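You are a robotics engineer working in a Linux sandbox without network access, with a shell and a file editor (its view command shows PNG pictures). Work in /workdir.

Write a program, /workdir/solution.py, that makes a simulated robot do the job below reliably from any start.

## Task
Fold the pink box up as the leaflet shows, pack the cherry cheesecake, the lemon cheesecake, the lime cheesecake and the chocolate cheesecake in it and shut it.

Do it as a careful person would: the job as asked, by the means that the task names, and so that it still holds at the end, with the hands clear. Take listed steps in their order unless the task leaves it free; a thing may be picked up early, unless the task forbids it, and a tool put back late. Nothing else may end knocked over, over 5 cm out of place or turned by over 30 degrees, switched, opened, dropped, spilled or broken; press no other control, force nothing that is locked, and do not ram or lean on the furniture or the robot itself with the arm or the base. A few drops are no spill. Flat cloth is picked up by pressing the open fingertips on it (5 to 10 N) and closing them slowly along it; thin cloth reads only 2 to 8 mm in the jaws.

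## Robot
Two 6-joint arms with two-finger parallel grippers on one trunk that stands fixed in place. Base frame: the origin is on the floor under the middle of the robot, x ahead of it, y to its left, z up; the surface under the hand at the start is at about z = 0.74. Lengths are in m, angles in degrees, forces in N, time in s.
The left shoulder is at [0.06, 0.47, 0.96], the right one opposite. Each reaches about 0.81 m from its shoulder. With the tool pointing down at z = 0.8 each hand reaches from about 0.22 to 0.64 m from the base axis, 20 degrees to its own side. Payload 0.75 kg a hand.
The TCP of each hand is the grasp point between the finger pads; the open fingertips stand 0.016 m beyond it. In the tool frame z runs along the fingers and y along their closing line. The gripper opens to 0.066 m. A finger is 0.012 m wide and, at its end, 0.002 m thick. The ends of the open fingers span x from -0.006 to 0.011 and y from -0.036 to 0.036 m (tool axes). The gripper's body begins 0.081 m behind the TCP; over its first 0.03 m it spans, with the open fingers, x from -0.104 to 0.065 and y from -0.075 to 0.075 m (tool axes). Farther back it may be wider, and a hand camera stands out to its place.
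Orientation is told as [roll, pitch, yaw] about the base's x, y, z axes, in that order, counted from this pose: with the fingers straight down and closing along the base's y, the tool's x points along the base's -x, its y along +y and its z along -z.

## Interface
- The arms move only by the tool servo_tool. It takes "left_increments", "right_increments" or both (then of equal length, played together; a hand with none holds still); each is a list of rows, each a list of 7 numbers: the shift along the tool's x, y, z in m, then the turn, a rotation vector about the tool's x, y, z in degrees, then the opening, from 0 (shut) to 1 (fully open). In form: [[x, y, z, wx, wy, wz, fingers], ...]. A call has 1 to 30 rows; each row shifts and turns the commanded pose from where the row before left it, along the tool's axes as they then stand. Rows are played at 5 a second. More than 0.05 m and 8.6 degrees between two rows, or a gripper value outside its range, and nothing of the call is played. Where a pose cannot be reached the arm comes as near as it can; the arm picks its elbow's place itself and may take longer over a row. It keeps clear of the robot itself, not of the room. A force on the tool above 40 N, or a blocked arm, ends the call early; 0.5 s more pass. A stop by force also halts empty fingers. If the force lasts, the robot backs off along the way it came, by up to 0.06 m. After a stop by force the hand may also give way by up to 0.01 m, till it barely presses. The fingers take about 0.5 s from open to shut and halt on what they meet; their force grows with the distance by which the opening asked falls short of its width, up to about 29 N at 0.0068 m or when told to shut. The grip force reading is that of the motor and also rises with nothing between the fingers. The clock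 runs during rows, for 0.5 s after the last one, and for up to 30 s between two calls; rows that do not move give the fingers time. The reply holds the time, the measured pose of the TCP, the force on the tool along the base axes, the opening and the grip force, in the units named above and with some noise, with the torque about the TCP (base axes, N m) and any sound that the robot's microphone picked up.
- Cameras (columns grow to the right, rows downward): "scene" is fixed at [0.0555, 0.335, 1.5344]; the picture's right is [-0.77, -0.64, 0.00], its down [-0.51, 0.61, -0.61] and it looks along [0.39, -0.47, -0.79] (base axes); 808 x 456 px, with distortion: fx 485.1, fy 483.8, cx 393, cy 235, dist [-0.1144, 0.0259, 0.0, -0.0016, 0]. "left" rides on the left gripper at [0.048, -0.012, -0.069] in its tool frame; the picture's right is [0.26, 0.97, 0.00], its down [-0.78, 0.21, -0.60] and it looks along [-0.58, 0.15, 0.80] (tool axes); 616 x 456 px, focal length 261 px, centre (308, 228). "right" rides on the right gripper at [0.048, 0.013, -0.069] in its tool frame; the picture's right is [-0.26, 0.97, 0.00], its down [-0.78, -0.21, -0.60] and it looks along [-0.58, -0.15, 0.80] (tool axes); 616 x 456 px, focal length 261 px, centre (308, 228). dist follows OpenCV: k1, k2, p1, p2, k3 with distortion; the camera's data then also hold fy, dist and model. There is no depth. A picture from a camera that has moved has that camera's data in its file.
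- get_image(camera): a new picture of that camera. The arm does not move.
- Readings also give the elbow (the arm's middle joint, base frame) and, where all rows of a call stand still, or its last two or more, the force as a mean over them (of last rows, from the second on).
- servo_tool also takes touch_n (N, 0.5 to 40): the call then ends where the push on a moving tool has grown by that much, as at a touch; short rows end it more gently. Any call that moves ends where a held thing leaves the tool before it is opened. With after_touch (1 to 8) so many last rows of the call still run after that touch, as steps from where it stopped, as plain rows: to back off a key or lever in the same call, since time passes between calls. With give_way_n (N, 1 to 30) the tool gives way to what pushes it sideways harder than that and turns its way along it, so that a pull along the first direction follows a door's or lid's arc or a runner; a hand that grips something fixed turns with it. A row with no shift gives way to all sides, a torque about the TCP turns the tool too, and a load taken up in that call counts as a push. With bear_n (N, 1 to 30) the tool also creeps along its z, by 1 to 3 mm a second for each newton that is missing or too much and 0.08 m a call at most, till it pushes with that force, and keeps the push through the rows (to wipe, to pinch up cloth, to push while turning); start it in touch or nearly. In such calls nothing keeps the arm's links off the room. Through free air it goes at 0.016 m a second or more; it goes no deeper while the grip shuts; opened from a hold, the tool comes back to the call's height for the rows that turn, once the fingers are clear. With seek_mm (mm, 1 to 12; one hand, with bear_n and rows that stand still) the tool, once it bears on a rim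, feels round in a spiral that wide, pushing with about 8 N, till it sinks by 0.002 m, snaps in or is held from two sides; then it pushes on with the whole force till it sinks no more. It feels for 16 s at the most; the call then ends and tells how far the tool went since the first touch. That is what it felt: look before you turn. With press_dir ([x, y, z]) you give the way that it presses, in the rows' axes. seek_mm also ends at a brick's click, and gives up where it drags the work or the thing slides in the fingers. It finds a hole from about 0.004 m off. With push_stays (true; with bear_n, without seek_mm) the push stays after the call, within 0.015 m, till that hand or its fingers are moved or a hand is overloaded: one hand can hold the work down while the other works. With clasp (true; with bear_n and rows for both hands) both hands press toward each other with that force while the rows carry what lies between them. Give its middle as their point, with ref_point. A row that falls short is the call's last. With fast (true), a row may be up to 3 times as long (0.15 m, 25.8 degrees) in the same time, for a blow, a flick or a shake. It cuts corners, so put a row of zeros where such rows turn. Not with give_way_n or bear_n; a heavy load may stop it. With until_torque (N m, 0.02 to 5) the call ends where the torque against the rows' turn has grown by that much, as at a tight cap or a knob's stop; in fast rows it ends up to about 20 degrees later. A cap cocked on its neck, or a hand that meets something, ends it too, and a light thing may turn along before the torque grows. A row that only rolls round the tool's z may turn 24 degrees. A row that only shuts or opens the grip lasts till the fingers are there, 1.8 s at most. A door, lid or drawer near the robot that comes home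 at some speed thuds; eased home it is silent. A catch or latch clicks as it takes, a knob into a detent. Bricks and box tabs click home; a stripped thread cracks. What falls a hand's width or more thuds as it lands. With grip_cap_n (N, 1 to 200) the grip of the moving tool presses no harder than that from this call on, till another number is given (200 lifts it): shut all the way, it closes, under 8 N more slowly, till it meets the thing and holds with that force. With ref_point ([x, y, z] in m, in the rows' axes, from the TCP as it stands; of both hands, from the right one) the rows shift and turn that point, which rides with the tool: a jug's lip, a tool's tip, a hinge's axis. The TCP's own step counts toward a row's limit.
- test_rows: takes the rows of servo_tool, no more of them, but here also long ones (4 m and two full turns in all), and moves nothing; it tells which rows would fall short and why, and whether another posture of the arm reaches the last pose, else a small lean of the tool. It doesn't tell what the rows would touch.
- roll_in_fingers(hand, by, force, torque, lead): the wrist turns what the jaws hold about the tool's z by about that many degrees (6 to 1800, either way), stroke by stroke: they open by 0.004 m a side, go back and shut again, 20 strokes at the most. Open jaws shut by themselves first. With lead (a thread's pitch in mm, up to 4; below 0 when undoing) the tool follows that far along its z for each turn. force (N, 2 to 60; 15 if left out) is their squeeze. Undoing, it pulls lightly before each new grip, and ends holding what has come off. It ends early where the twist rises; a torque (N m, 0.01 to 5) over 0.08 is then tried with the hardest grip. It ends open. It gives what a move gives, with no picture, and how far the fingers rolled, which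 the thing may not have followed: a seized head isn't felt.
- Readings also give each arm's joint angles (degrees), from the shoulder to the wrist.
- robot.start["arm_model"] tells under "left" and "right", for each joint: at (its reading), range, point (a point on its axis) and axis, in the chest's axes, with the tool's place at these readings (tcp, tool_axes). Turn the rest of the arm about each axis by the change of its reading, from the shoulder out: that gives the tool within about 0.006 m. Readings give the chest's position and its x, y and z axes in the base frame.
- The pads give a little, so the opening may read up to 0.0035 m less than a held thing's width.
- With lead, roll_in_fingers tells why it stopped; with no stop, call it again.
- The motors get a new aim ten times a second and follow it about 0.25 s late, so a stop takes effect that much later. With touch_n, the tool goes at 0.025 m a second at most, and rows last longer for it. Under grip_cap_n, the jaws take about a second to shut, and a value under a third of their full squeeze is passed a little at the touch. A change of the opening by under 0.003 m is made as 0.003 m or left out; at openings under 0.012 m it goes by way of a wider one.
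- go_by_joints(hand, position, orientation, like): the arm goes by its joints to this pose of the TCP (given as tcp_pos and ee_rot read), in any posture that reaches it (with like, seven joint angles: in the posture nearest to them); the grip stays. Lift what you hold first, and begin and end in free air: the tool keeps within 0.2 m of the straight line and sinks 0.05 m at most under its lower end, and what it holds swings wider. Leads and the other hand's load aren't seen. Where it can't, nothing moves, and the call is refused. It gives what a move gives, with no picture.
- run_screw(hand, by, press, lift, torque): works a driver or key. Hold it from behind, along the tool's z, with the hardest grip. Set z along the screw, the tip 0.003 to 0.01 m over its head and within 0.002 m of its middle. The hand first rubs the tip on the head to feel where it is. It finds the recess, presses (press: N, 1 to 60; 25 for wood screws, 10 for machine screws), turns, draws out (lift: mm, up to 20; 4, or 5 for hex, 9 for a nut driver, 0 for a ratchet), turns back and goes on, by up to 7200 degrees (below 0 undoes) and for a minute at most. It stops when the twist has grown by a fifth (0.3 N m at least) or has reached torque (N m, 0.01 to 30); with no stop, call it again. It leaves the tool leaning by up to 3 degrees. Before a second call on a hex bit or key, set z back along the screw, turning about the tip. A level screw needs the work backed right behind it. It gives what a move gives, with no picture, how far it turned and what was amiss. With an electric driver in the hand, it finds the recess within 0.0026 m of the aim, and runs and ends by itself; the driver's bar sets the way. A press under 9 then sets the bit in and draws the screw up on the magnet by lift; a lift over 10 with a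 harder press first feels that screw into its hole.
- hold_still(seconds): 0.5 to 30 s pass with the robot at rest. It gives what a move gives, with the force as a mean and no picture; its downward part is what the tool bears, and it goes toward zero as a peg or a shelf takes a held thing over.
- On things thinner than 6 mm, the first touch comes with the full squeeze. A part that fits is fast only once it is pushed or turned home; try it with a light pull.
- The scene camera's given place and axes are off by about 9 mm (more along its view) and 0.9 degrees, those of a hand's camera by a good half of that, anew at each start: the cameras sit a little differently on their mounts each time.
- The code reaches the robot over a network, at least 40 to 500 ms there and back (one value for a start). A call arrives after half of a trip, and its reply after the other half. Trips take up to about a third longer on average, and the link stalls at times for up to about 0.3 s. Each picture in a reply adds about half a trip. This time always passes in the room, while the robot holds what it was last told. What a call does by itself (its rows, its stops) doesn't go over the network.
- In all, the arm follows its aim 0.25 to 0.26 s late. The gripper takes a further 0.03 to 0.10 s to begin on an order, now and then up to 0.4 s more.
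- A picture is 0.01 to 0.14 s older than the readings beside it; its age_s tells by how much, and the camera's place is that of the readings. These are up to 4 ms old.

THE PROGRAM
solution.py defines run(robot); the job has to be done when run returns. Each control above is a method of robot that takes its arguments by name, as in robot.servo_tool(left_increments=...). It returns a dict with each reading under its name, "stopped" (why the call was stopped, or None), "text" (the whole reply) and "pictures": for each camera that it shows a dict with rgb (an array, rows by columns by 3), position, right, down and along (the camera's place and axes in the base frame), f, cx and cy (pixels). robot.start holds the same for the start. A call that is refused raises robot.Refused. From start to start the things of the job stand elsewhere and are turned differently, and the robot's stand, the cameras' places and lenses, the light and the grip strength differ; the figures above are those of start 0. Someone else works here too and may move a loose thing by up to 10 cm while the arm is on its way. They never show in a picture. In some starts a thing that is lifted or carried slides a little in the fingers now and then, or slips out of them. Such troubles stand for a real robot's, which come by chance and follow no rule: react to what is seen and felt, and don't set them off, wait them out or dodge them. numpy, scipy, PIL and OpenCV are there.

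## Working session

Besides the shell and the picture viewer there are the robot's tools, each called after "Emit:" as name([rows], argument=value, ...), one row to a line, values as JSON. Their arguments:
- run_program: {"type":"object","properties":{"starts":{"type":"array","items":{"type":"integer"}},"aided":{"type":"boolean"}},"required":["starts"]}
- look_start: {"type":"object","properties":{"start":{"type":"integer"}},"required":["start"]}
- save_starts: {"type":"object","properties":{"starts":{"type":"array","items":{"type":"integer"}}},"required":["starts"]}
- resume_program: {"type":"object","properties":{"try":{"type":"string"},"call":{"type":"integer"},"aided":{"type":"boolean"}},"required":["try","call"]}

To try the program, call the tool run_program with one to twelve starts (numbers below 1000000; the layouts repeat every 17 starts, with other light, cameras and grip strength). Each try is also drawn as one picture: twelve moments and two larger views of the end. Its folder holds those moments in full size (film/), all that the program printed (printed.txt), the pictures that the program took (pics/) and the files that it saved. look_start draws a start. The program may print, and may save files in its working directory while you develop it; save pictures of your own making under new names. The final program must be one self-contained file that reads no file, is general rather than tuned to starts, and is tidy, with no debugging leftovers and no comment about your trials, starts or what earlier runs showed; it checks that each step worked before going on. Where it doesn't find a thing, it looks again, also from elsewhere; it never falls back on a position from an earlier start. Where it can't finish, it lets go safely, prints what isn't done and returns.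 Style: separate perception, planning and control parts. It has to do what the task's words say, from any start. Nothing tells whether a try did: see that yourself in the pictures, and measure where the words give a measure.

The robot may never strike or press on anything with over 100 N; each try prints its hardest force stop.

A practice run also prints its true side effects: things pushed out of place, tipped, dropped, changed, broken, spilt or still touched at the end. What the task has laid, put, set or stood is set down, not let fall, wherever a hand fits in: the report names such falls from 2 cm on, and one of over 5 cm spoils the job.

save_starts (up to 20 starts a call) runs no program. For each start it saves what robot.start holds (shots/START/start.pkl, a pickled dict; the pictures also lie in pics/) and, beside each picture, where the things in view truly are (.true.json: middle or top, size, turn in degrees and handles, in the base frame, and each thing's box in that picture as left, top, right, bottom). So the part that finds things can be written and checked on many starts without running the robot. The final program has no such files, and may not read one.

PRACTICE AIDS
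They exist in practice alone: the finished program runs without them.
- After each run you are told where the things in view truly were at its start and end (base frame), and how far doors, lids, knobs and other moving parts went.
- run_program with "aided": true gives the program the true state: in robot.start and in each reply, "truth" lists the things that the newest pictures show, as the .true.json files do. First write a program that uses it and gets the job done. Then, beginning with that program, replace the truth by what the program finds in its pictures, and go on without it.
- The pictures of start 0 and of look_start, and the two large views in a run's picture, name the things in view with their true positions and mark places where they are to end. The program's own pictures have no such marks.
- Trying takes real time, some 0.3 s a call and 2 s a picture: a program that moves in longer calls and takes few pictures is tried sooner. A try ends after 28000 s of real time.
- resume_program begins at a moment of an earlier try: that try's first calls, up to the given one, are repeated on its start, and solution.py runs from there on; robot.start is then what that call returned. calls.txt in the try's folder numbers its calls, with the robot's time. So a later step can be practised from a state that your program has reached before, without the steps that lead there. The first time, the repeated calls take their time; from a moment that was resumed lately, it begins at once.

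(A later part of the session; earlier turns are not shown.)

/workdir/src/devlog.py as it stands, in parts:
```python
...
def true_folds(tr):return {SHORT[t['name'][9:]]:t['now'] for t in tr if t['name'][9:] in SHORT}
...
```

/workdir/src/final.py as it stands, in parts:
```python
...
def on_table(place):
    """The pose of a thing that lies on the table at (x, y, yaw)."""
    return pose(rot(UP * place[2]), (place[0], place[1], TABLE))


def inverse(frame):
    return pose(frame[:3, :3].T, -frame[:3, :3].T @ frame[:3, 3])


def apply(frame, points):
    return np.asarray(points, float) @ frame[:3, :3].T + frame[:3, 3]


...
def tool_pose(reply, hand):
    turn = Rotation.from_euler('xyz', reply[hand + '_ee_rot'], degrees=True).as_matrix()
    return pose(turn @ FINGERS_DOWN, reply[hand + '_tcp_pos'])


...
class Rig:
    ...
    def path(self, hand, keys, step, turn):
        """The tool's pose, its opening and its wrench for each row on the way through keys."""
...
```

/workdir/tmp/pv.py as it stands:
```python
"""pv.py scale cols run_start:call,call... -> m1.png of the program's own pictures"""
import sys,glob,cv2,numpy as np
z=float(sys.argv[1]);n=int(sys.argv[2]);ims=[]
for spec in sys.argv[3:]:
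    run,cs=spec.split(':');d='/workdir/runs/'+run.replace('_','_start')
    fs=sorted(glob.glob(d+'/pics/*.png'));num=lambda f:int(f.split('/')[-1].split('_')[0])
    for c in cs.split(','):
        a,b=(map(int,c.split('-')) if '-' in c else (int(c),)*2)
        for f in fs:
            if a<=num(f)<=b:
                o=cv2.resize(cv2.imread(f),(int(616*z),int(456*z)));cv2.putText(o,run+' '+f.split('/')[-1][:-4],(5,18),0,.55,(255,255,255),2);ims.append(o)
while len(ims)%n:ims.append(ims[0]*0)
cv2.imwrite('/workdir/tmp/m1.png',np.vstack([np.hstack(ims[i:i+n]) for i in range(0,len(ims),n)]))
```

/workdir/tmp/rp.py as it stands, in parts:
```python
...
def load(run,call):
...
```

```bash
cd /workdir; cat src/parts/p4_control.py
```

```text
# ==================================================================================================
# Control: the soft arms, and the calls to the robot
# ==================================================================================================

class Arm:
    """An arm's readings, its commanded pose, and a model of how its joints sag, rub and give."""

    STIFFNESS = np.array([165.0, 210, 300, 80, 150, 13])
    MOST_PUSH = 31                           # keeps the force reading under the robot's stop

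    def __init__(self, start, hand):
        self.hand, self.kinematics = hand, Kinematics(start, hand)
        self.read(start)
        self.mount = inverse(self.reading) @ camera_pose(start['pictures'][hand])
        self.opening = self.width / MM
        self.way = np.zeros(6)               # in which each joint last moved, from -1 to 1
        self.holding = False                 # whether it would matter if the jaws lost their hold
        self.adrift = False                  # whether the commanded pose is only roughly known
        self.play = np.radians([0, 1.25, 0.35, 0, 0, 0, 0.17, 1.1, 0.47, 0.15, 0.25, 0.18, 2, 1.7])
        self.play_covariance = np.diag(np.radians(
            [0.03, 0.25, 0.2, 0.1, 0.1, 0.05, 0.05, 0.25, 0.12, 0.05, 0.08, 0.05, 1, 0.5]) ** 2)
        self.stand_still()

    def read(self, reply):
        self.reading = tool_pose(reply, self.hand)
        joints = np.radians(reply[self.hand + '_joint angles'])[Kinematics.JOINTS]
        self.joints = self.kinematics.solve(self.reading, joints)[0]
        self.width = reply[self.hand + '_grip_width']

    def stand_still(self):
        """Take the measured pose as the commanded one."""
        self.commanded, self.aim, self.wrench = self.reading, self.joints, np.zeros(6)

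    def lag(self, joints, way):
        """The matrix that takes the figures of sag and friction to reading less command."""
        far = norm(self.kinematics.stretch(self.kinematics.forward(joints))[:2]) - 0.45
        matrix = np.c_[np.eye(6), -np.diag(way), np.zeros((6, 2))]
        matrix[1, 12:] = far, -way[1] * far
        return matrix

    def command(self, joints, wrench):
        """The pose to command so that the joints come to these and the tool pushes with a wrench."""
        self.way = np.clip(self.way + (joints - self.aim) / np.radians(0.12), -1, 1)
        self.aim, self.wrench = joints, wrench
        size = norm(wrench[:3])
        lag = self.lag(joints, self.way * (1 - 0.5 * min(1, size / 18))) @ self.play
        jacobian = self.kinematics.jacobian(joints)[1]
        if size > 1:
            friction = self.STIFFNESS * (self.lag(joints, np.zeros(6)) @ self.play - lag)
            rub = np.linalg.lstsq(jacobian.T, friction, rcond=1e-3)[0][:3] @ wrench[:3] / size
            wrench = wrench * min(1, max(10, self.MOST_PUSH - rub) / size)
        return self.kinematics.forward(joints - lag + jacobian.T @ wrench / self.STIFFNESS)

    def learn(self, before):
        """Refine the figures of sag and friction after a move through free air."""
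        commanded, error = self.kinematics.solve(self.commanded, self.joints)
        moved = (self.joints - before) * self.way > np.radians(0.3)
        short = (self.aim - self.joints) * self.way > np.radians(0.05)
        use = (np.abs(self.way) > 0.99) & (moved | short)
        matrix = self.lag(self.joints, self.way)[use]
        surprise = (self.joints - commanded)[use] - matrix @ self.play
        if error > 1e-4 or not use.any() or np.abs(surprise).max() > np.radians(2):
            return
        drift = [0.01, 0.06, 0.04, 0.02, 0.02, 0.02, 0.01, 0.05, 0.03, 0.01, 0.01, 0.01, 0, 0]
        covariance = self.play_covariance + np.diag(np.radians(drift) ** 2)
        noise = np.diag(np.radians([0.06, 0.15, 0.15, 0.1, 0.1, 0.15])[use] ** 2)
        gain = covariance @ matrix.T @ np.linalg.inv(matrix @ covariance @ matrix.T + noise)
        self.play = self.play + gain @ surprise
        self.play_covariance = covariance - gain @ matrix @ covariance


def split(start, end, least=0):
    """The shifts and turns of the rows from one pose to another, each with the pose it ends at."""
    change, rows = inverse(start) @ end, []
    shift, turn = change[:3, 3], rotvec(change[:3, :3])
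    count = int(max(norm(shift) / 0.049, np.degrees(norm(turn)) / 8.5, least)) + 1
    for i in range(count):
        row = np.r_[rot(-turn * i / count) @ shift / count, np.degrees(turn / count)]
        start = start @ pose(rot(turn / count), row[:3])
        rows.append((row.tolist(), start))
    return rows


class Rig:
    """Moves the hands through keys and takes the pictures."""

    FULL_GRIP = 200

    def __init__(self, robot):
        self.robot = robot
        self.arms = {hand: Arm(robot.start, hand) for hand in HANDS}
        self.world = World(robot.start, self.arms)
        self.planner = Planner(self.world)
        self.goal = {hand: Key(self.world.tool(hand)) for hand in HANDS}
        self.clicks = 0

    def call(self, control, **arguments):
        try:
            reply = getattr(self.robot, control)(**arguments)
        except self.robot.Refused as refusal:
            raise Refusal(f'{control} was refused: {refusal}') from refusal
        if control != 'get_image':
            for arm in self.arms.values():
                arm.read(reply)
        self.clicks += sum(line.count('click') for line in reply['text'].splitlines()
                           if line.startswith('heard'))
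        return reply

    def anchor(self, hand, commanded, joints):
        """Command a pose outright, in the posture nearest to these joints."""
        turn = Rotation.from_matrix(commanded[:3, :3] @ FINGERS_DOWN).as_euler('xyz', degrees=True)
        reply = self.call('go_by_joints', hand=hand, position=commanded[:3, 3].tolist(),
                          orientation=turn.tolist(),
                          like=np.degrees(np.insert(joints, 2, 0)).tolist())
        self.arms[hand].adrift = False
        return reply

    def check(self, reply, moving=()):
        """Halt the moving hands if a call was cut short; returns the reason if it is harmless."""
        reason = reply['stopped'] or ''.join(re.findall(r'.*out of reach.*', reply['text']))
        slipped = 'left the tool' in reason
        if not reason or slipped and not any(
                arm.holding and hand in reason for hand, arm in self.arms.items()):
            return reason
        for hand in moving:
            arm = self.arms[hand]
            arm.stand_still()
            arm.commanded = arm.command(arm.joints, np.zeros(6))
            self.goal[hand] = Key(self.world.tool(hand))
        self.resume()
        raise (Slipped if slipped else Unreachable if 'out of reach' in reason else Setback)(reason)

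    def resume(self, poses=None):
        """Restore the commanded poses, for which a stop has put the measured ones."""
        measured = {hand: arm.reading for hand, arm in self.arms.items()}
        for hand, arm in self.arms.items():
            commanded = (poses or {}).get(hand, arm.commanded)
            try:
                self.anchor(hand, commanded, arm.joints)
            except Refusal:
                arm.adrift = True
                self.call('servo_tool', **{hand + '_increments': [
                    row + [arm.opening / OPEN] for row, _ in split(measured[hand], commanded)]})

    def look(self, camera):
        return self.world.picture(camera, self.call('get_image', camera=camera)['pictures'][camera])

    def wait(self, seconds):
        if self.check(self.call('hold_still', seconds=seconds)):
            self.resume()

    def gap(self, hand):
        """The opening that the jaws read, in millimetres."""
        return self.arms[hand].width / MM

    def error(self, hand):
        return apply(self.world.tool(hand), TIP) - self.goal[hand].tip

    def path(self, hand, keys, step, turn):
        """The tool's pose, its opening and its wrench for each row on the way through keys."""
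        arm, last, path = self.arms[hand], self.goal[hand], []
        opening, wrench = arm.opening, arm.wrench
        for key in keys:
            opening = float(np.clip(opening if key.width is None else key.width, 0, OPEN))
            swing = rotvec(key.pose[:3, :3] @ last.pose[:3, :3].T)
            shift, more = key.tip - last.tip, key.wrench - wrench
            count = int(np.ceil(max(norm(shift) / MM / step, np.degrees(norm(swing)) / turn,
                                    norm(more[:3]) / 6, key.rows, 1)))
            for part in np.arange(1, count + 1) / count:
                axes = rot(swing * part) @ last.pose[:3, :3]
                path.append((pose(axes, last.tip + shift * part - axes @ TIP), opening,
                             wrench + more * part))
            last, wrench = key, key.wrench
        joints = [arm.aim]
        for tool, _, _ in path:
            joints.append(self.planner.joints(hand, tool, joints[-1]))
        return [(q, opening, wrench) for q, (_, opening, wrench) in zip(joints[1:], path)]

    def rows(self, hand, path):
        """The rows that command a path, each with the pose that it ends at."""
        arm, rows = self.arms[hand], []
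        for joints, opening, wrench in path:
            last, swing = arm.commanded, np.abs(joints - arm.aim).max()
            arm.commanded = arm.command(joints, wrench)
            arm.holding &= opening <= arm.opening
            arm.opening = opening
            rows += [(row + [opening / OPEN], end)
                     for row, end in split(last, arm.commanded, swing / 0.25)]
        return rows

    def play(self, rows, options):
        """Play the hands' rows, which are equal in number, going on after harmless stops."""
        done, count = 0, max(map(len, rows.values()))
        while done < count:
            increments = {hand + '_increments': [row for row, _ in rows[hand][done:done + 30]]
                          for hand in rows}
            reason = self.check(self.call('servo_tool', **increments, **options), rows)
            stopped_in = re.search(r'row (\d+)', reason)
            done = min(count, done + (max(1, int(stopped_in[1])) if stopped_in else 30))
            if reason:
                self.resume({hand: rows[hand][done - 1][1] for hand in rows})

    def move(self, frame=None, step=30, turn=7, rest=1, grip=None, free=False, **keys):
        """Take one hand or both through keys in a frame, by so many mm and degrees a row.

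        rest rows of standing still follow. grip caps the jaws' force from now on. A free move
        touches nothing, so that the arms' play can be learnt from it.
        """
        frame = np.eye(4) if frame is None else frame
        keys = {hand: [key.on(frame) for key in (k if isinstance(k, list) else [k])]
                for hand, k in keys.items()}
        paths = {hand: self.path(hand, keys[hand], step, turn) for hand in keys}
        before = {hand: self.arms[hand].joints for hand in keys}
        rows = {hand: self.rows(hand, paths[hand]) for hand in keys}
        count = max(map(len, rows.values())) + rest
        for hand in keys:
            row, last = rows[hand][-1]
            rows[hand] += [([0.0] * 6 + row[6:], last)] * (count - len(rows[hand]))
            self.goal[hand] = Key(keys[hand][-1].pose)
        self.play(rows, {} if grip is None else {'grip_cap_n': grip})
        for hand in keys if free else ():
            self.arms[hand].learn(before[hand])

    def set_jaws(self, hand, width, grip=FULL_GRIP, rest=1):
        self.move(grip=grip, rest=rest, **{hand: self.goal[hand].jaws(width, rows=3)})

    def grasp(self, hand, thing, widths, grip=FULL_GRIP, rest=1):
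        """Shut the jaws on a thing that has to read between two widths."""
        self.set_jaws(hand, 0, grip, rest)
        if not widths[0] < self.gap(hand) < widths[1]:
            raise Setback(f'{thing} is not between the fingers')
        self.arms[hand].holding = True

    def jump(self, hand, key):
        """Go by the joints to a key in the base frame; this also fixes the commanded pose."""
        arm = self.arms[hand]
        before = arm.aim = arm.joints
        near = norm(key.tip - apply(self.world.tool(hand), TIP)) < 0.03
        joints = self.planner.joints(hand, key.pose, before) if near \
            else self.planner.posture(hand, key.pose)
        commanded = arm.command(joints, np.zeros(6))
        reply = self.anchor(hand, commanded, joints)
        arm.commanded, self.goal[hand] = commanded, Key(key.pose)
        if self.check(reply, [hand]):
            self.resume()
        arm.learn(before)

    def travel(self, hand, key, frame=None, lowest=0):
        """Go through free air to a key."""
        key = key if frame is None else key.on(frame)
        self.move(turn=8, free=True, **{hand: self.planner.route(hand, self.goal[hand], key, lowest)})
        if norm(self.error(hand)) > 0.012 or self.arms[hand].adrift:
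            with contextlib.suppress(Refusal):
                self.jump(hand, key)

    def approach(self, hand, keys, frame=None, tolerance=2):
        """Go straight through free air, and correct until the fingertips are at the last key."""
        self.move(frame, step=14, free=True, **{hand: keys})
        with contextlib.suppress(Unreachable):
            for _ in range(3):
                if norm(self.error(hand)) > tolerance * MM:
                    self.arms[hand].aim = self.arms[hand].joints
                    self.move(free=True, **{hand: self.goal[hand]})

    def rebase(self, hand, key):
        """Take a key as the hand's goal, without counting the change as a move of its joints."""
        arm = self.arms[hand]
        arm.aim, self.goal[hand] = self.planner.joints(hand, key.pose, arm.joints), Key(key.pose)
```

```bash
cd /workdir; grep -n "CAKE_RADIUS\|CAKE_HEIGHT *=\|CAKE_HEIGHT,\? *=" src/parts/p1_models.py | head; python3 tmp/pv.py 0.8 3 063_111:336,338,340,345,350,352,356,361,368
```

```text
51:CAKE_RADIUS, CAKE_HEIGHT, CREAM_RADIUS = 24, 23.5, 22.8
```

View /workdir/tmp/m1.png

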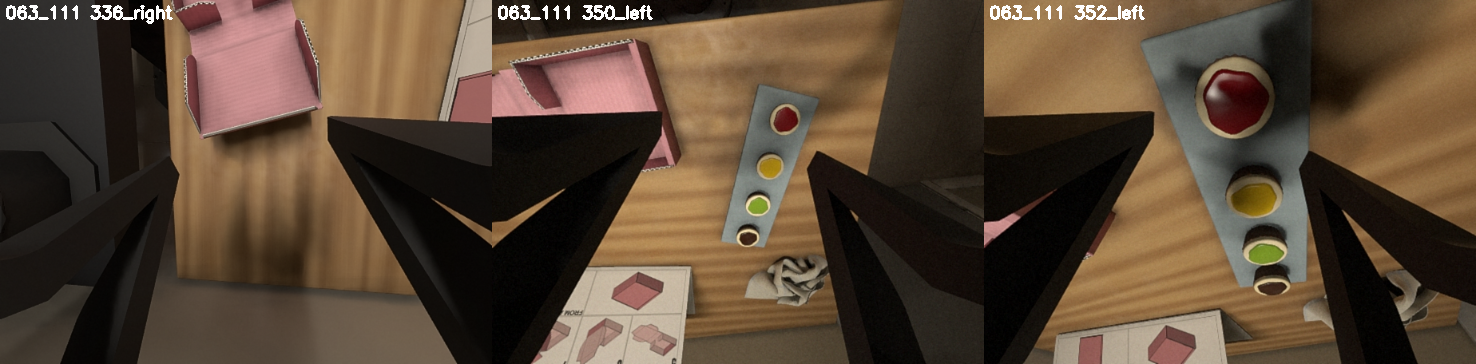

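```bash
cd /workdir; ls runs/063_start111/pics/*.png | sed 's/.*\///' | tr '\n' ' ' | cut -c700-1800; python3 tmp/pv.py 0.62 4 063_111:365-470
```

```text
 304_left.png 308_right.png 317_right.png 319_right.png 328_right.png 330_right.png 336_right.png 339_left.png 341_left.png 348_left.png 350_left.png 352_left.png 354_left.png 359_left.png 364_left.png 367_left.png 372_left.png 377_left.png 382_left.png 384_left.png 386_left.png 391_left.png 397_left.png 399_left.png 403_left.png 408_left.png 415_left.png 418_right.png 425_left.png 427_left.png 441_left.png 446_right.png 453_left.png 455_left.png 469_right.png 478_right.png 482_right.png 483_left.png 484_scene.png 488_right.png 489_left.png 490_scene.png 494_right.png 495_left.png 496_scene.png 499_right.png 503_right.png 504_left.png 505_scene.png 509_right.png 510_left.png 511_scene.png 521_right.png 524_right.png 525_left.png 526_scene.png 530_right.png 531_left.png 532_scene.png 536_right.png 537_left.png 538_scene.png 541_right.png 544_right.png 545_left.png 546_scene.png 550_right.png 551_left.png 552_scene.png 556_right.png 557_left.png 558_scene.png 561_right.png 564_right.png 565_left.png 566_scene.png 570_right.png 571_left.png 572_scene.png 576_right.png 577_left.png 578_sc
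```

View /workdir/tmp/m1.png

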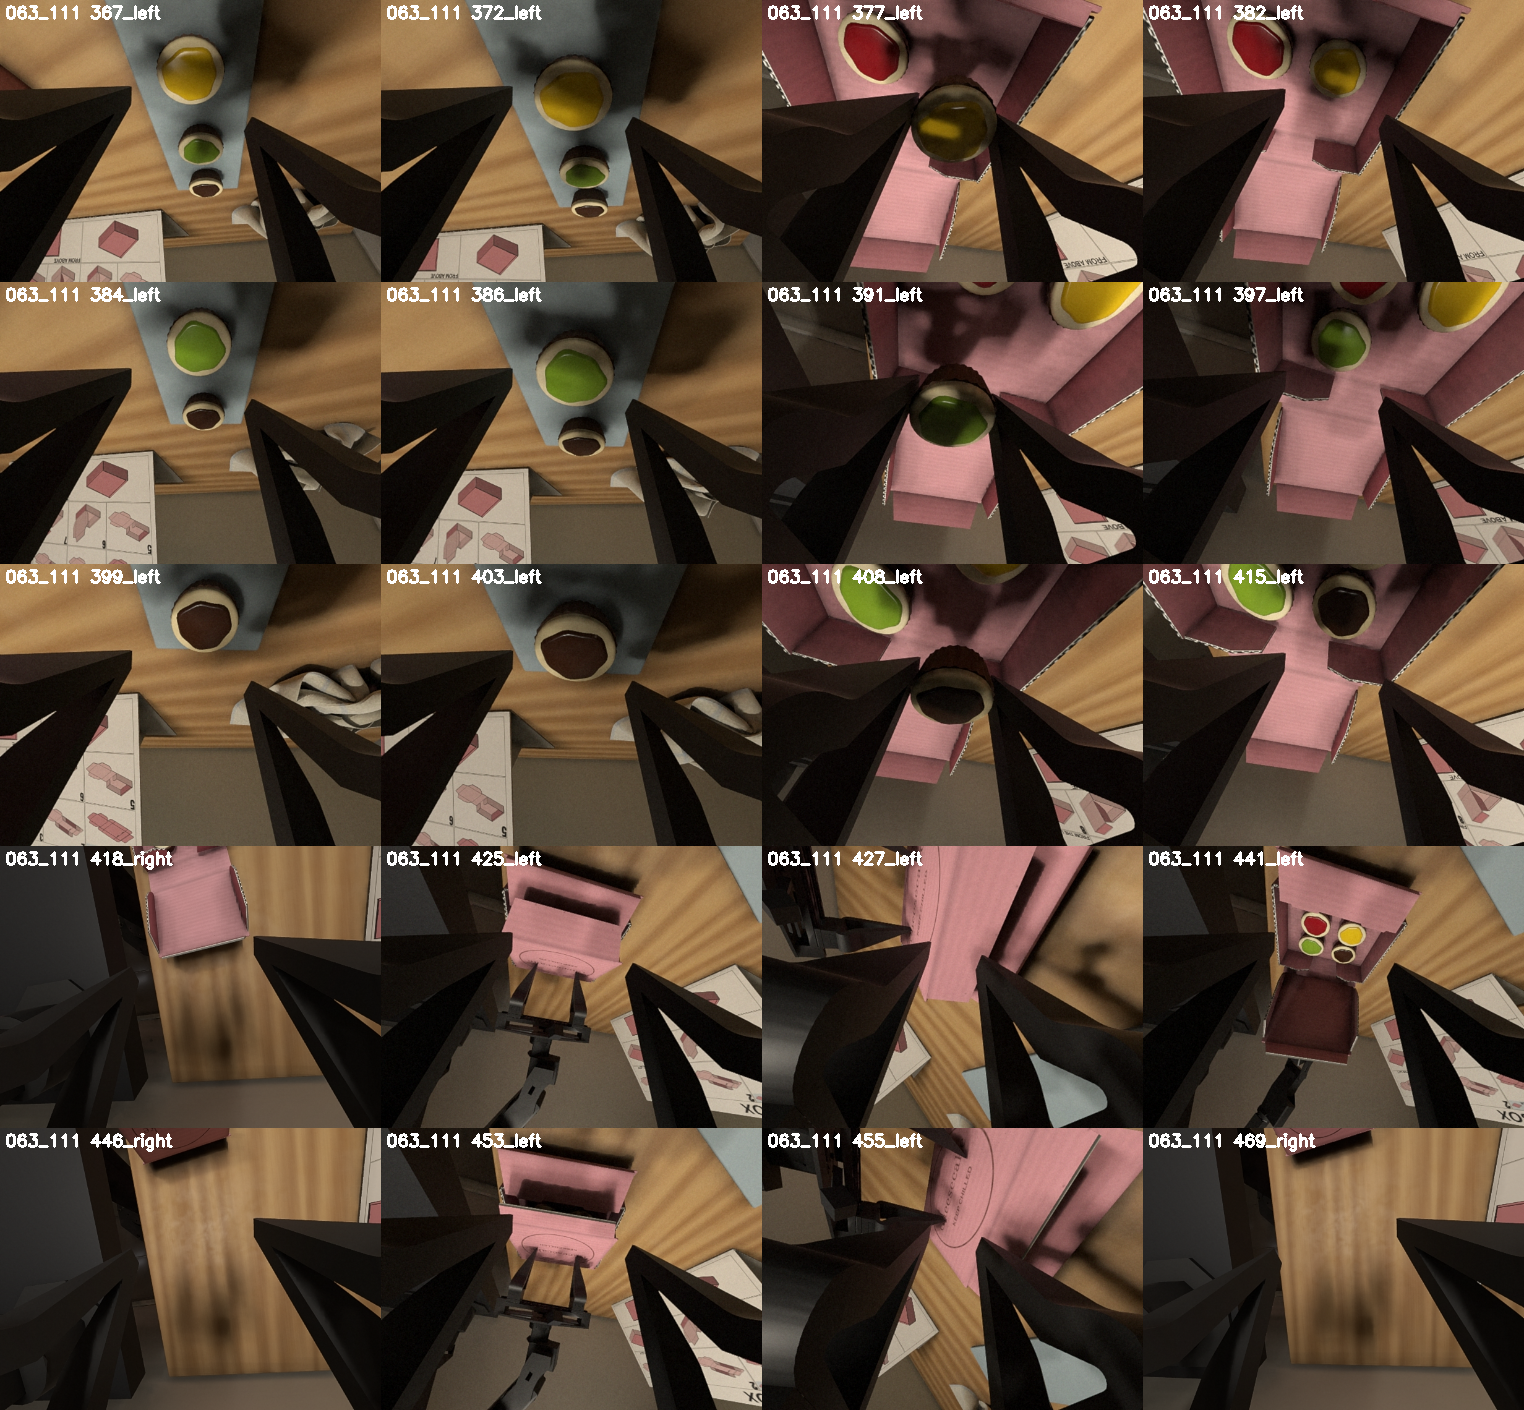

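```bash
cd /workdir; sed -n 343,352p runs/063_start111/calls.txt; grep -n "def compare" -A32 src/devlog.py | cut -c1-220; grep -n "def true" -A14 src/devlog.py | cut -c1-220 | head -50
```

```text
343 849.0 s servo_tool
344 853.1 s servo_tool
345 853.3 s get_image
346 855.0 s servo_tool
347 857.3 s servo_tool
348 858.9 s servo_tool
349 861.2 s servo_tool
350 861.3 s get_image
351 865.6 s servo_tool
352 865.8 s get_image
23:def compare(w):
24-    tr=G['truth'];tf=true_folds(tr);e={n:w.angle(n) for n in AB};b=[t for t in tr if t['name']=='pink box']
25-    s='E'+ints(w.place*[1e3,1e3,57.3])+' '+brief(e)
26-    if b:s+=' | T'+ints([b[0]['centre'][0]*1e3,b[0]['centre'][1]*1e3,b[0]['yaw']%360])+(' tilt%d'%b[0]['tilt'] if b[0]['tilt'] else '')
27-    bad={n:v for n,v in tf.items() if abs(v-e[n])>3.5}
28-    return s+(' OFF '+' '.join(f'{AB[n]}{v:.0f}' for n,v in bad.items()) if bad else '')
29-def overlay(w,p,state=None,z=1):
30-    state=w.state if state is None else state
31-    o=np.clip(p.colour[...,::-1]*1.15,0,255).astype(np.uint8);o=cv2.resize(o,None,fx=z,fy=z)
32-    L=outline(p,inverse(on_table(state[w.PLACE]))@w.camera(p,state)[0],BLANK.frames(state[w.FOLDS:]))
33-    for uv,ou in zip(L.pixel,L.outer):cv2.circle(o,tuple(((uv+.5)*z-.5).round().astype(int).tolist()),1,(0,255,0) if ou else (255,255,0),-1)
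34-    return o
35-def wrap(cls,name):
36-    def deco(fn):
37-        old=getattr(cls,name);setattr(cls,name,lambda s,*a,**k:fn(old,s,*a,**k))
38-    return deco
39-def install():
40-    @wrap(Rig,'call')
41-    def _(old,s,control,**k):
42-        try:r=old(s,control,**k)
43-        except Setback as e:log('REFUSED',e);raise
44-        G['calls']+=1;G['t']=r.get('t',G['t']);G['last']=r;G['lastm']=r if control!='get_image' else G.get('lastm')
45-        if r.get('truth') and control=='get_image':G['truth']=r['truth']
46-        extra=[l for l in r['text'].split('\n') if l and not l.startswith(('left_','right_','chest','t:','left joints','right joints','truth','stops so far','taken'))]
47-        extra=[l for l in extra if l!='taken']
48-        if extra:log('  !',where(),' / '.join(extra)[:260])
49-        return r
50-    @wrap(Rig,'look')
51-    def _(old,s,camera):
52-        p=old(s,camera);p.call=G['calls'];d=dict(G['last']['pictures'][camera]);d['rgb']=cv2.imencode('.png',np.asarray(d['rgb'],np.uint8))[1];p.data=d;return p
53-    @wrap(Rig,'move')
54-    def _(old,s,*a,**k):
55-        try:old(s,*a,**k)
17:def true_folds(tr):return {SHORT[t['name'][9:]]:t['now'] for t in tr if t['name'][9:] in SHORT}
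18-def where(depth=2):
19-    st=[f for f in traceback.extract_stack() if f.filename.endswith('final.py')]
20-    st=[f for f in st if f.name not in('run','persist','move','follow','adopt','call','check','look')]
21-    return '.'.join(f.name for f in st[-3:])
22-def ints(v):return '['+' '.join('%.0f'%x for x in v)+']'
23-def compare(w):
24-    tr=G['truth'];tf=true_folds(tr);e={n:w.angle(n) for n in AB};b=[t for t in tr if t['name']=='pink box']
25-    s='E'+ints(w.place*[1e3,1e3,57.3])+' '+brief(e)
26-    if b:s+=' | T'+ints([b[0]['centre'][0]*1e3,b[0]['centre'][1]*1e3,b[0]['yaw']%360])+(' tilt%d'%b[0]['tilt'] if b[0]['tilt'] else '')
27-    bad={n:v for n,v in tf.items() if abs(v-e[n])>3.5}
28-    return s+(' OFF '+' '.join(f'{AB[n]}{v:.0f}' for n,v in bad.items()) if bad else '')
29-def overlay(w,p,state=None,z=1):
30-    state=w.state if state is None else state
31-    o=np.clip(p.colour[...,::-1]*1.15,0,255).astype(np.uint8);o=cv2.resize(o,None,fx=z,fy=z)
```

```bash
cd /workdir; cp solution.py tmp/solution_fallback.py; cat > solution.py <<'EOF'
import sys;sys.path.insert(0,'/workdir/src')
import numpy as np, devlog
from final import *
def run(robot):
    G={}
    def show(tag,r):
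        p=robot.get_image(camera='scene');tr=p['truth'];tf=devlog.true_folds(tr)
        b=[t for t in tr if t['name']=='pink box'][0]
        B=on_table(np.r_[b['centre'][:2],np.radians(b['yaw'])])
        cakes=[np.round(apply(inverse(B),np.array(t.get('centre',t.get('top'))))*1e3).tolist() for t in tr if 'lime' in t['name']]
        print(tag,'w%.1f'%(r['left_grip_width']*1e3),'F',r['left_force'],{k:round(v,1) for k,v in tf.items() if k in('side_l','side_r','front','top','inner')},np.round(np.array(b['centre'][:2])*1e3,1),round(b['yaw'],1),cakes,[l for l in r['text'].splitlines() if l.startswith('heard')])
    r=robot.start;show('down',r);print(r['left_tcp_pos'],r['left_ee_rot'])
    robot.get_image(camera='right');robot.get_image(camera='left')
    for w in (45,48.5,52,55.1):
        r=robot.servo_tool(left_increments=[[0,0,0,0,0,0,w/66]]*3);show(w,r)
    robot.get_image(camera='left')
    R=tool_pose(r,'left')[:3,:3]
    for i in range(5):
        r=robot.servo_tool(left_increments=[[*(R.T@[0,0,.012]),0,0,0,55.1/66]]);show('up%d'%i,r)
EOF
```

```text
(no output)
```

Emit:
resume_program(try="063_start111", call=347, aided=true)

```text
start 111: the program ran to its end; ended at 871 s after 22 calls; force stops 0; side effects: none; picture: runs/064_start111/film.png
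truly, at the start (base frame, m): pink box middle [0.382, -0.115, 0.741], turned 165.0 degrees; cherry cheesecake middle [0.353, 0.173, 0.762], turned -108.0 degrees; pink box inside top [0.381, -0.117, 0.743], turned 165.0 degrees; lemon cheesecake middle [0.429, 0.148, 0.762], turned -58.0 degrees; lime cheesecake middle [0.505, 0.123, 0.762], turned -8.0 degrees; chocolate cheesecake middle [0.581, 0.098, 0.762], turned 42.0 degrees; pink box right side middle [0.279, -0.088, 0.741], turned to -0.0 degrees (shut 90.0, open 0.0); pink box right front ear middle [0.306, 0.013, 0.741], turned to -0.0 degrees (shut 90.0, open 0.0); cake board middle [0.467, 0.136, 0.745], turned -108.0 degrees; pink box inner wall middle [0.422, 0.039, 0.741], turned to 0.0 degrees (shut 90.0, open 0.0); pink box wall top middle [0.415, 0.012, 0.741], turned to -0.0 degrees (shut 90.0, open 0.0); pink box right back ear middle [0.253, -0.188, 0.741], turned to 0.0 degrees (shut 90.0, open 0.0); pink box front wall middle [0.408, -0.015, 0.741], turned to -0.0 degrees (shut 90.0, open 0.0); pink box back wall middle [0.356, -0.216, 0.741], turned to -0.0 degrees (shut 90.0, open 0.0); pink box left side middle [0.485, -0.142, 0.741], turned to -0.0 degrees (shut 90.0, open 0.0); pink box right lid wing middle [0.237, -0.29, 0.741], turned to 0.0 degrees (shut 90.0, open 0.0)
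truly, at the end (base frame, m): pink box middle [0.319, -0.086, 0.741], turned -177.0 degrees; cherry cheesecake middle [0.286, -0.064, 0.755], turned -147.0 degrees; pink box inside top [0.319, -0.087, 0.743], turned -177.0 degrees; lemon cheesecake middle [0.348, -0.062, 0.755], turned -104.0 degrees; lime cheesecake middle [0.29, -0.124, 0.755], turned -56.0 degrees; chocolate cheesecake middle [0.581, 0.098, 0.762], turned 42.0 degrees; pink box right back ear middle [0.269, -0.165, 0.767], turned to 89.4 degrees (shut 90.0, open 0.0); pink box right side middle [0.237, -0.09, 0.766], turned to 88.3 degrees (shut 90.0, open 0.0); pink box back wall middle [0.325, -0.189, 0.747], turned to 13.8 degrees (shut 90.0, open 0.0); pink box left back ear middle [0.378, -0.158, 0.767], turned to 89.5 degrees (shut 90.0, open 0.0); pink box wall top middle [0.315, -0.01, 0.792], turned to 69.8 degrees (shut 90.0, open 0.0); pink box front wall middle [0.315, -0.007, 0.766], turned to 89.8 degrees (shut 90.0, open 0.0); pink box left side middle [0.401, -0.081, 0.766], turned to 88.3 degrees (shut 90.0, open 0.0); pink box right lid wing middle [0.254, -0.281, 0.8], turned to 92.5 degrees (shut 90.0, open 0.0); pink box lid middle [0.33, -0.281, 0.781], turned to 8.6 degrees (shut 90.0, open 0.0); pink box left lid wing middle [0.406, -0.272, 0.8], turned to 93.4 degrees (shut 90.0, open 0.0)
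truly, parts that move: pink box right side turns from 90 (shut) to 0 (open) degrees: -0 at the start, -0 to 137.3 on the way, 88.3 at the end; pink box right front ear turns from 90 (shut) to 0 (open) degrees: -0 at the start, -5.7 to 150.8 on the way, 89.6 at the end; pink box inner wall turns from 90 (shut) to 0 (open) degrees: 0 at the start, 0 to 135.2 on the way, 108.3 at the end; pink box wall top turns from 90 (shut) to 0 (open) degrees: -0 at the start, -0.3 to 80.6 on the way, 69.8 at the end; pink box right back ear turns from 90 (shut) to 0 (open) degrees: 0 at the start, -5.6 to 153.4 on the way, 89.4 at the end; pink box front wall turns from 90 (shut) to 0 (open) degrees: -0 at the start, -1.6 to 90.6 on the way, 89.8 at the end; pink box back wall turns from 90 (shut) to 0 (open) degrees: -0 at the start, -2.3 to 37.8 on the way, 13.8 at the end; pink box left side turns from 90 (shut) to 0 (open) degrees: -0 at the start, -0 to 134.9 on the way, 88.3 at the end
down w39.4 F [-0.7, -0.2, 1.7] {'side_r': 88.7, 'inner': 108.3, 'front': 89.8, 'top': 70.4, 'side_l': 88.7} [322. -87.] -177.0 [[31.0, 36.0, 15.0]] []
[0.2918, -0.1224, 0.7617] [0.0, -15.9, -86.6]
45 w44.9 F [-1.4, 2.1, -0.4] {'side_r': 88.5, 'front': 89.8, 'top': 70.3, 'side_l': 88.5} [322. -87.] -177.0 [[31.0, 36.0, 15.0]] []
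48.5 w48.8 F [2.1, -4.5, 2.1] {'side_r': 88.5, 'front': 89.8, 'top': 70.2, 'side_l': 88.4} [322. -87.] -177.0 [[31.0, 36.0, 15.0]] []
52 w51.9 F [2.3, -3.7, 0.5] {'side_r': 88.4, 'front': 89.8, 'top': 70.1, 'side_l': 88.3} [322. -87.] -177.0 [[31.0, 37.0, 15.0]] []
55.1 w54.6 F [1.6, -5.3, 1.5] {'side_r': 88.3, 'front': 89.8, 'top': 70.0, 'side_l': 88.3} [321. -88.] -177.0 [[30.0, 36.0, 15.0]] []
up0 w54.6 F [4.7, -7.6, 2.1] {'side_r': 88.3, 'front': 89.8, 'top': 70.0, 'side_l': 88.3} [320. -87.] -177.0 [[30.0, 36.0, 15.0]] []
up1 w54.6 F [4.2, -10.2, -1.7] {'side_r': 88.3, 'front': 89.8, 'top': 69.9, 'side_l': 88.3} [320. -86.] -177.0 [[31.0, 36.0, 15.0]] []
up2 w54.6 F [0.9, -0.3, -1.5] {'side_r': 88.3, 'top': 69.8, 'front': 89.8, 'side_l': 88.3} [319. -86.] -177.0 [[31.0, 36.0, 15.0]] []
up3 w54.6 F [-1.0, 0.0, -2.6] {'side_r': 88.3, 'top': 69.8, 'front': 89.8, 'side_l': 88.3} [319. -86.] -177.0 [[31.0, 36.0, 15.0]] []
up4 w54.6 F [0.3, -0.5, -3.3] {'side_r': 88.3, 'top': 69.8, 'front': 89.8, 'side_l': 88.3} [319. -86.] -177.0 [[31.0, 36.0, 15.0]] []
```

```bash
cd /workdir; cp tmp/solution_fallback.py solution.py; cat > tmp/q11.py <<'EOF'
from rp import *
for d in sorted(glob.glob('/workdir/runs/06[12]_start*')):
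    out=[];last=None
    for f in sorted(glob.glob(d+'/w*.pkl')):
        tr=pickle.load(open(f,'rb'))[4]
        if not tr:continue
        tf=true_folds(tr)
        if tf.get('front',0)>85 and 'top' in tf and tf['top']>55:
            if last is None or abs(tf['top']-last)>.45:out.append('%s:%.1f/%.1f'%(f[-7:-4],tf['top'],tf.get('side_l',0)));last=tf['top']
    print(d[-11:],' '.join(out))
EOF
cd tmp; python3 q11.py; cat ../runs/063_start111/calls.txt | sed -n 205,300p | awk '{printf "%s:%s ",$1,$2}'
```

```text
061_start18 244:79.2/88.8 263:76.9/88.8 274:75.8/88.8 330:74.6/88.6 429:85.9/89.1
061_start24 250:79.0/89.8 268:76.3/89.8 314:74.3/89.6 414:88.1/89.4
061_start31 343:81.8/88.9 361:78.4/88.9 374:77.3/88.9 422:75.9/88.8 507:77.1/89.1 518:87.6/89.2
062_start19 299:79.7/88.8 317:76.4/88.8 327:75.2/88.8 375:73.9/88.6
062_start22 331:79.2/90.0 349:75.7/89.9 359:74.1/89.9 402:72.6/89.7
062_start27 306:81.4/88.8 317:80.9/88.8 337:80.1/88.9 347:79.6/88.9 404:79.1/88.7
062_start29 249:78.3/88.9 267:76.0/88.9 293:74.7/88.8
062_start32 274:76.9/88.7 293:75.3/88.7 305:74.4/88.7 349:73.0/88.5
062_start34 259:82.0/88.8 413:83.7/89.1 422:87.4/89.1
062_start37 249:78.7/89.9 267:76.2/89.9 313:74.2/89.7
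062_start40 262:80.3/89.0 275:78.9/89.0 293:76.2/89.0 337:74.7/88.8
205:520.6 206:520.8 207:522.7 208:529.4 209:531.9 210:535.5 211:537.9 212:538.8 213:539.7 214:540.7 215:543.6 216:547.3 217:549.1 218:556.2 219:557.3 220:559.6 221:561.9 222:563.7 223:566.0 224:569.5 225:572.0 226:578.9 227:580.3 228:584.1 229:584.3 230:586.3 231:586.4 232:588.1 233:588.2 234:592.4 235:592.8 236:594.7 237:595.8 238:596.8 239:597.9 240:599.7 241:601.9 242:604.4 243:606.2 244:609.1 245:612.0 246:616.9 247:621.0 248:623.9 249:625.6 250:625.7 251:632.8 252:633.0 253:637.4 254:637.6 255:639.5 256:643.2 257:645.5 258:648.1 259:652.6 260:652.7 261:655.7 262:655.8 263:658.0 264:659.8 265:664.1 266:664.2 267:666.3 268:667.7 269:674.5 270:676.2 271:686.8 272:691.1 273:693.6 274:693.8 275:699.1 276:699.2 277:701.3 278:702.9 279:709.7 280:710.9 281:721.5 282:727.1 283:729.6 284:729.8 285:734.8 286:734.9 287:736.8 288:738.3 289:743.2 290:748.8 291:753.0 292:753.1 293:757.1 294:760.0 295:760.1 296:764.8 297:765.0 298:766.9 299:770.5 300:772.4 
```

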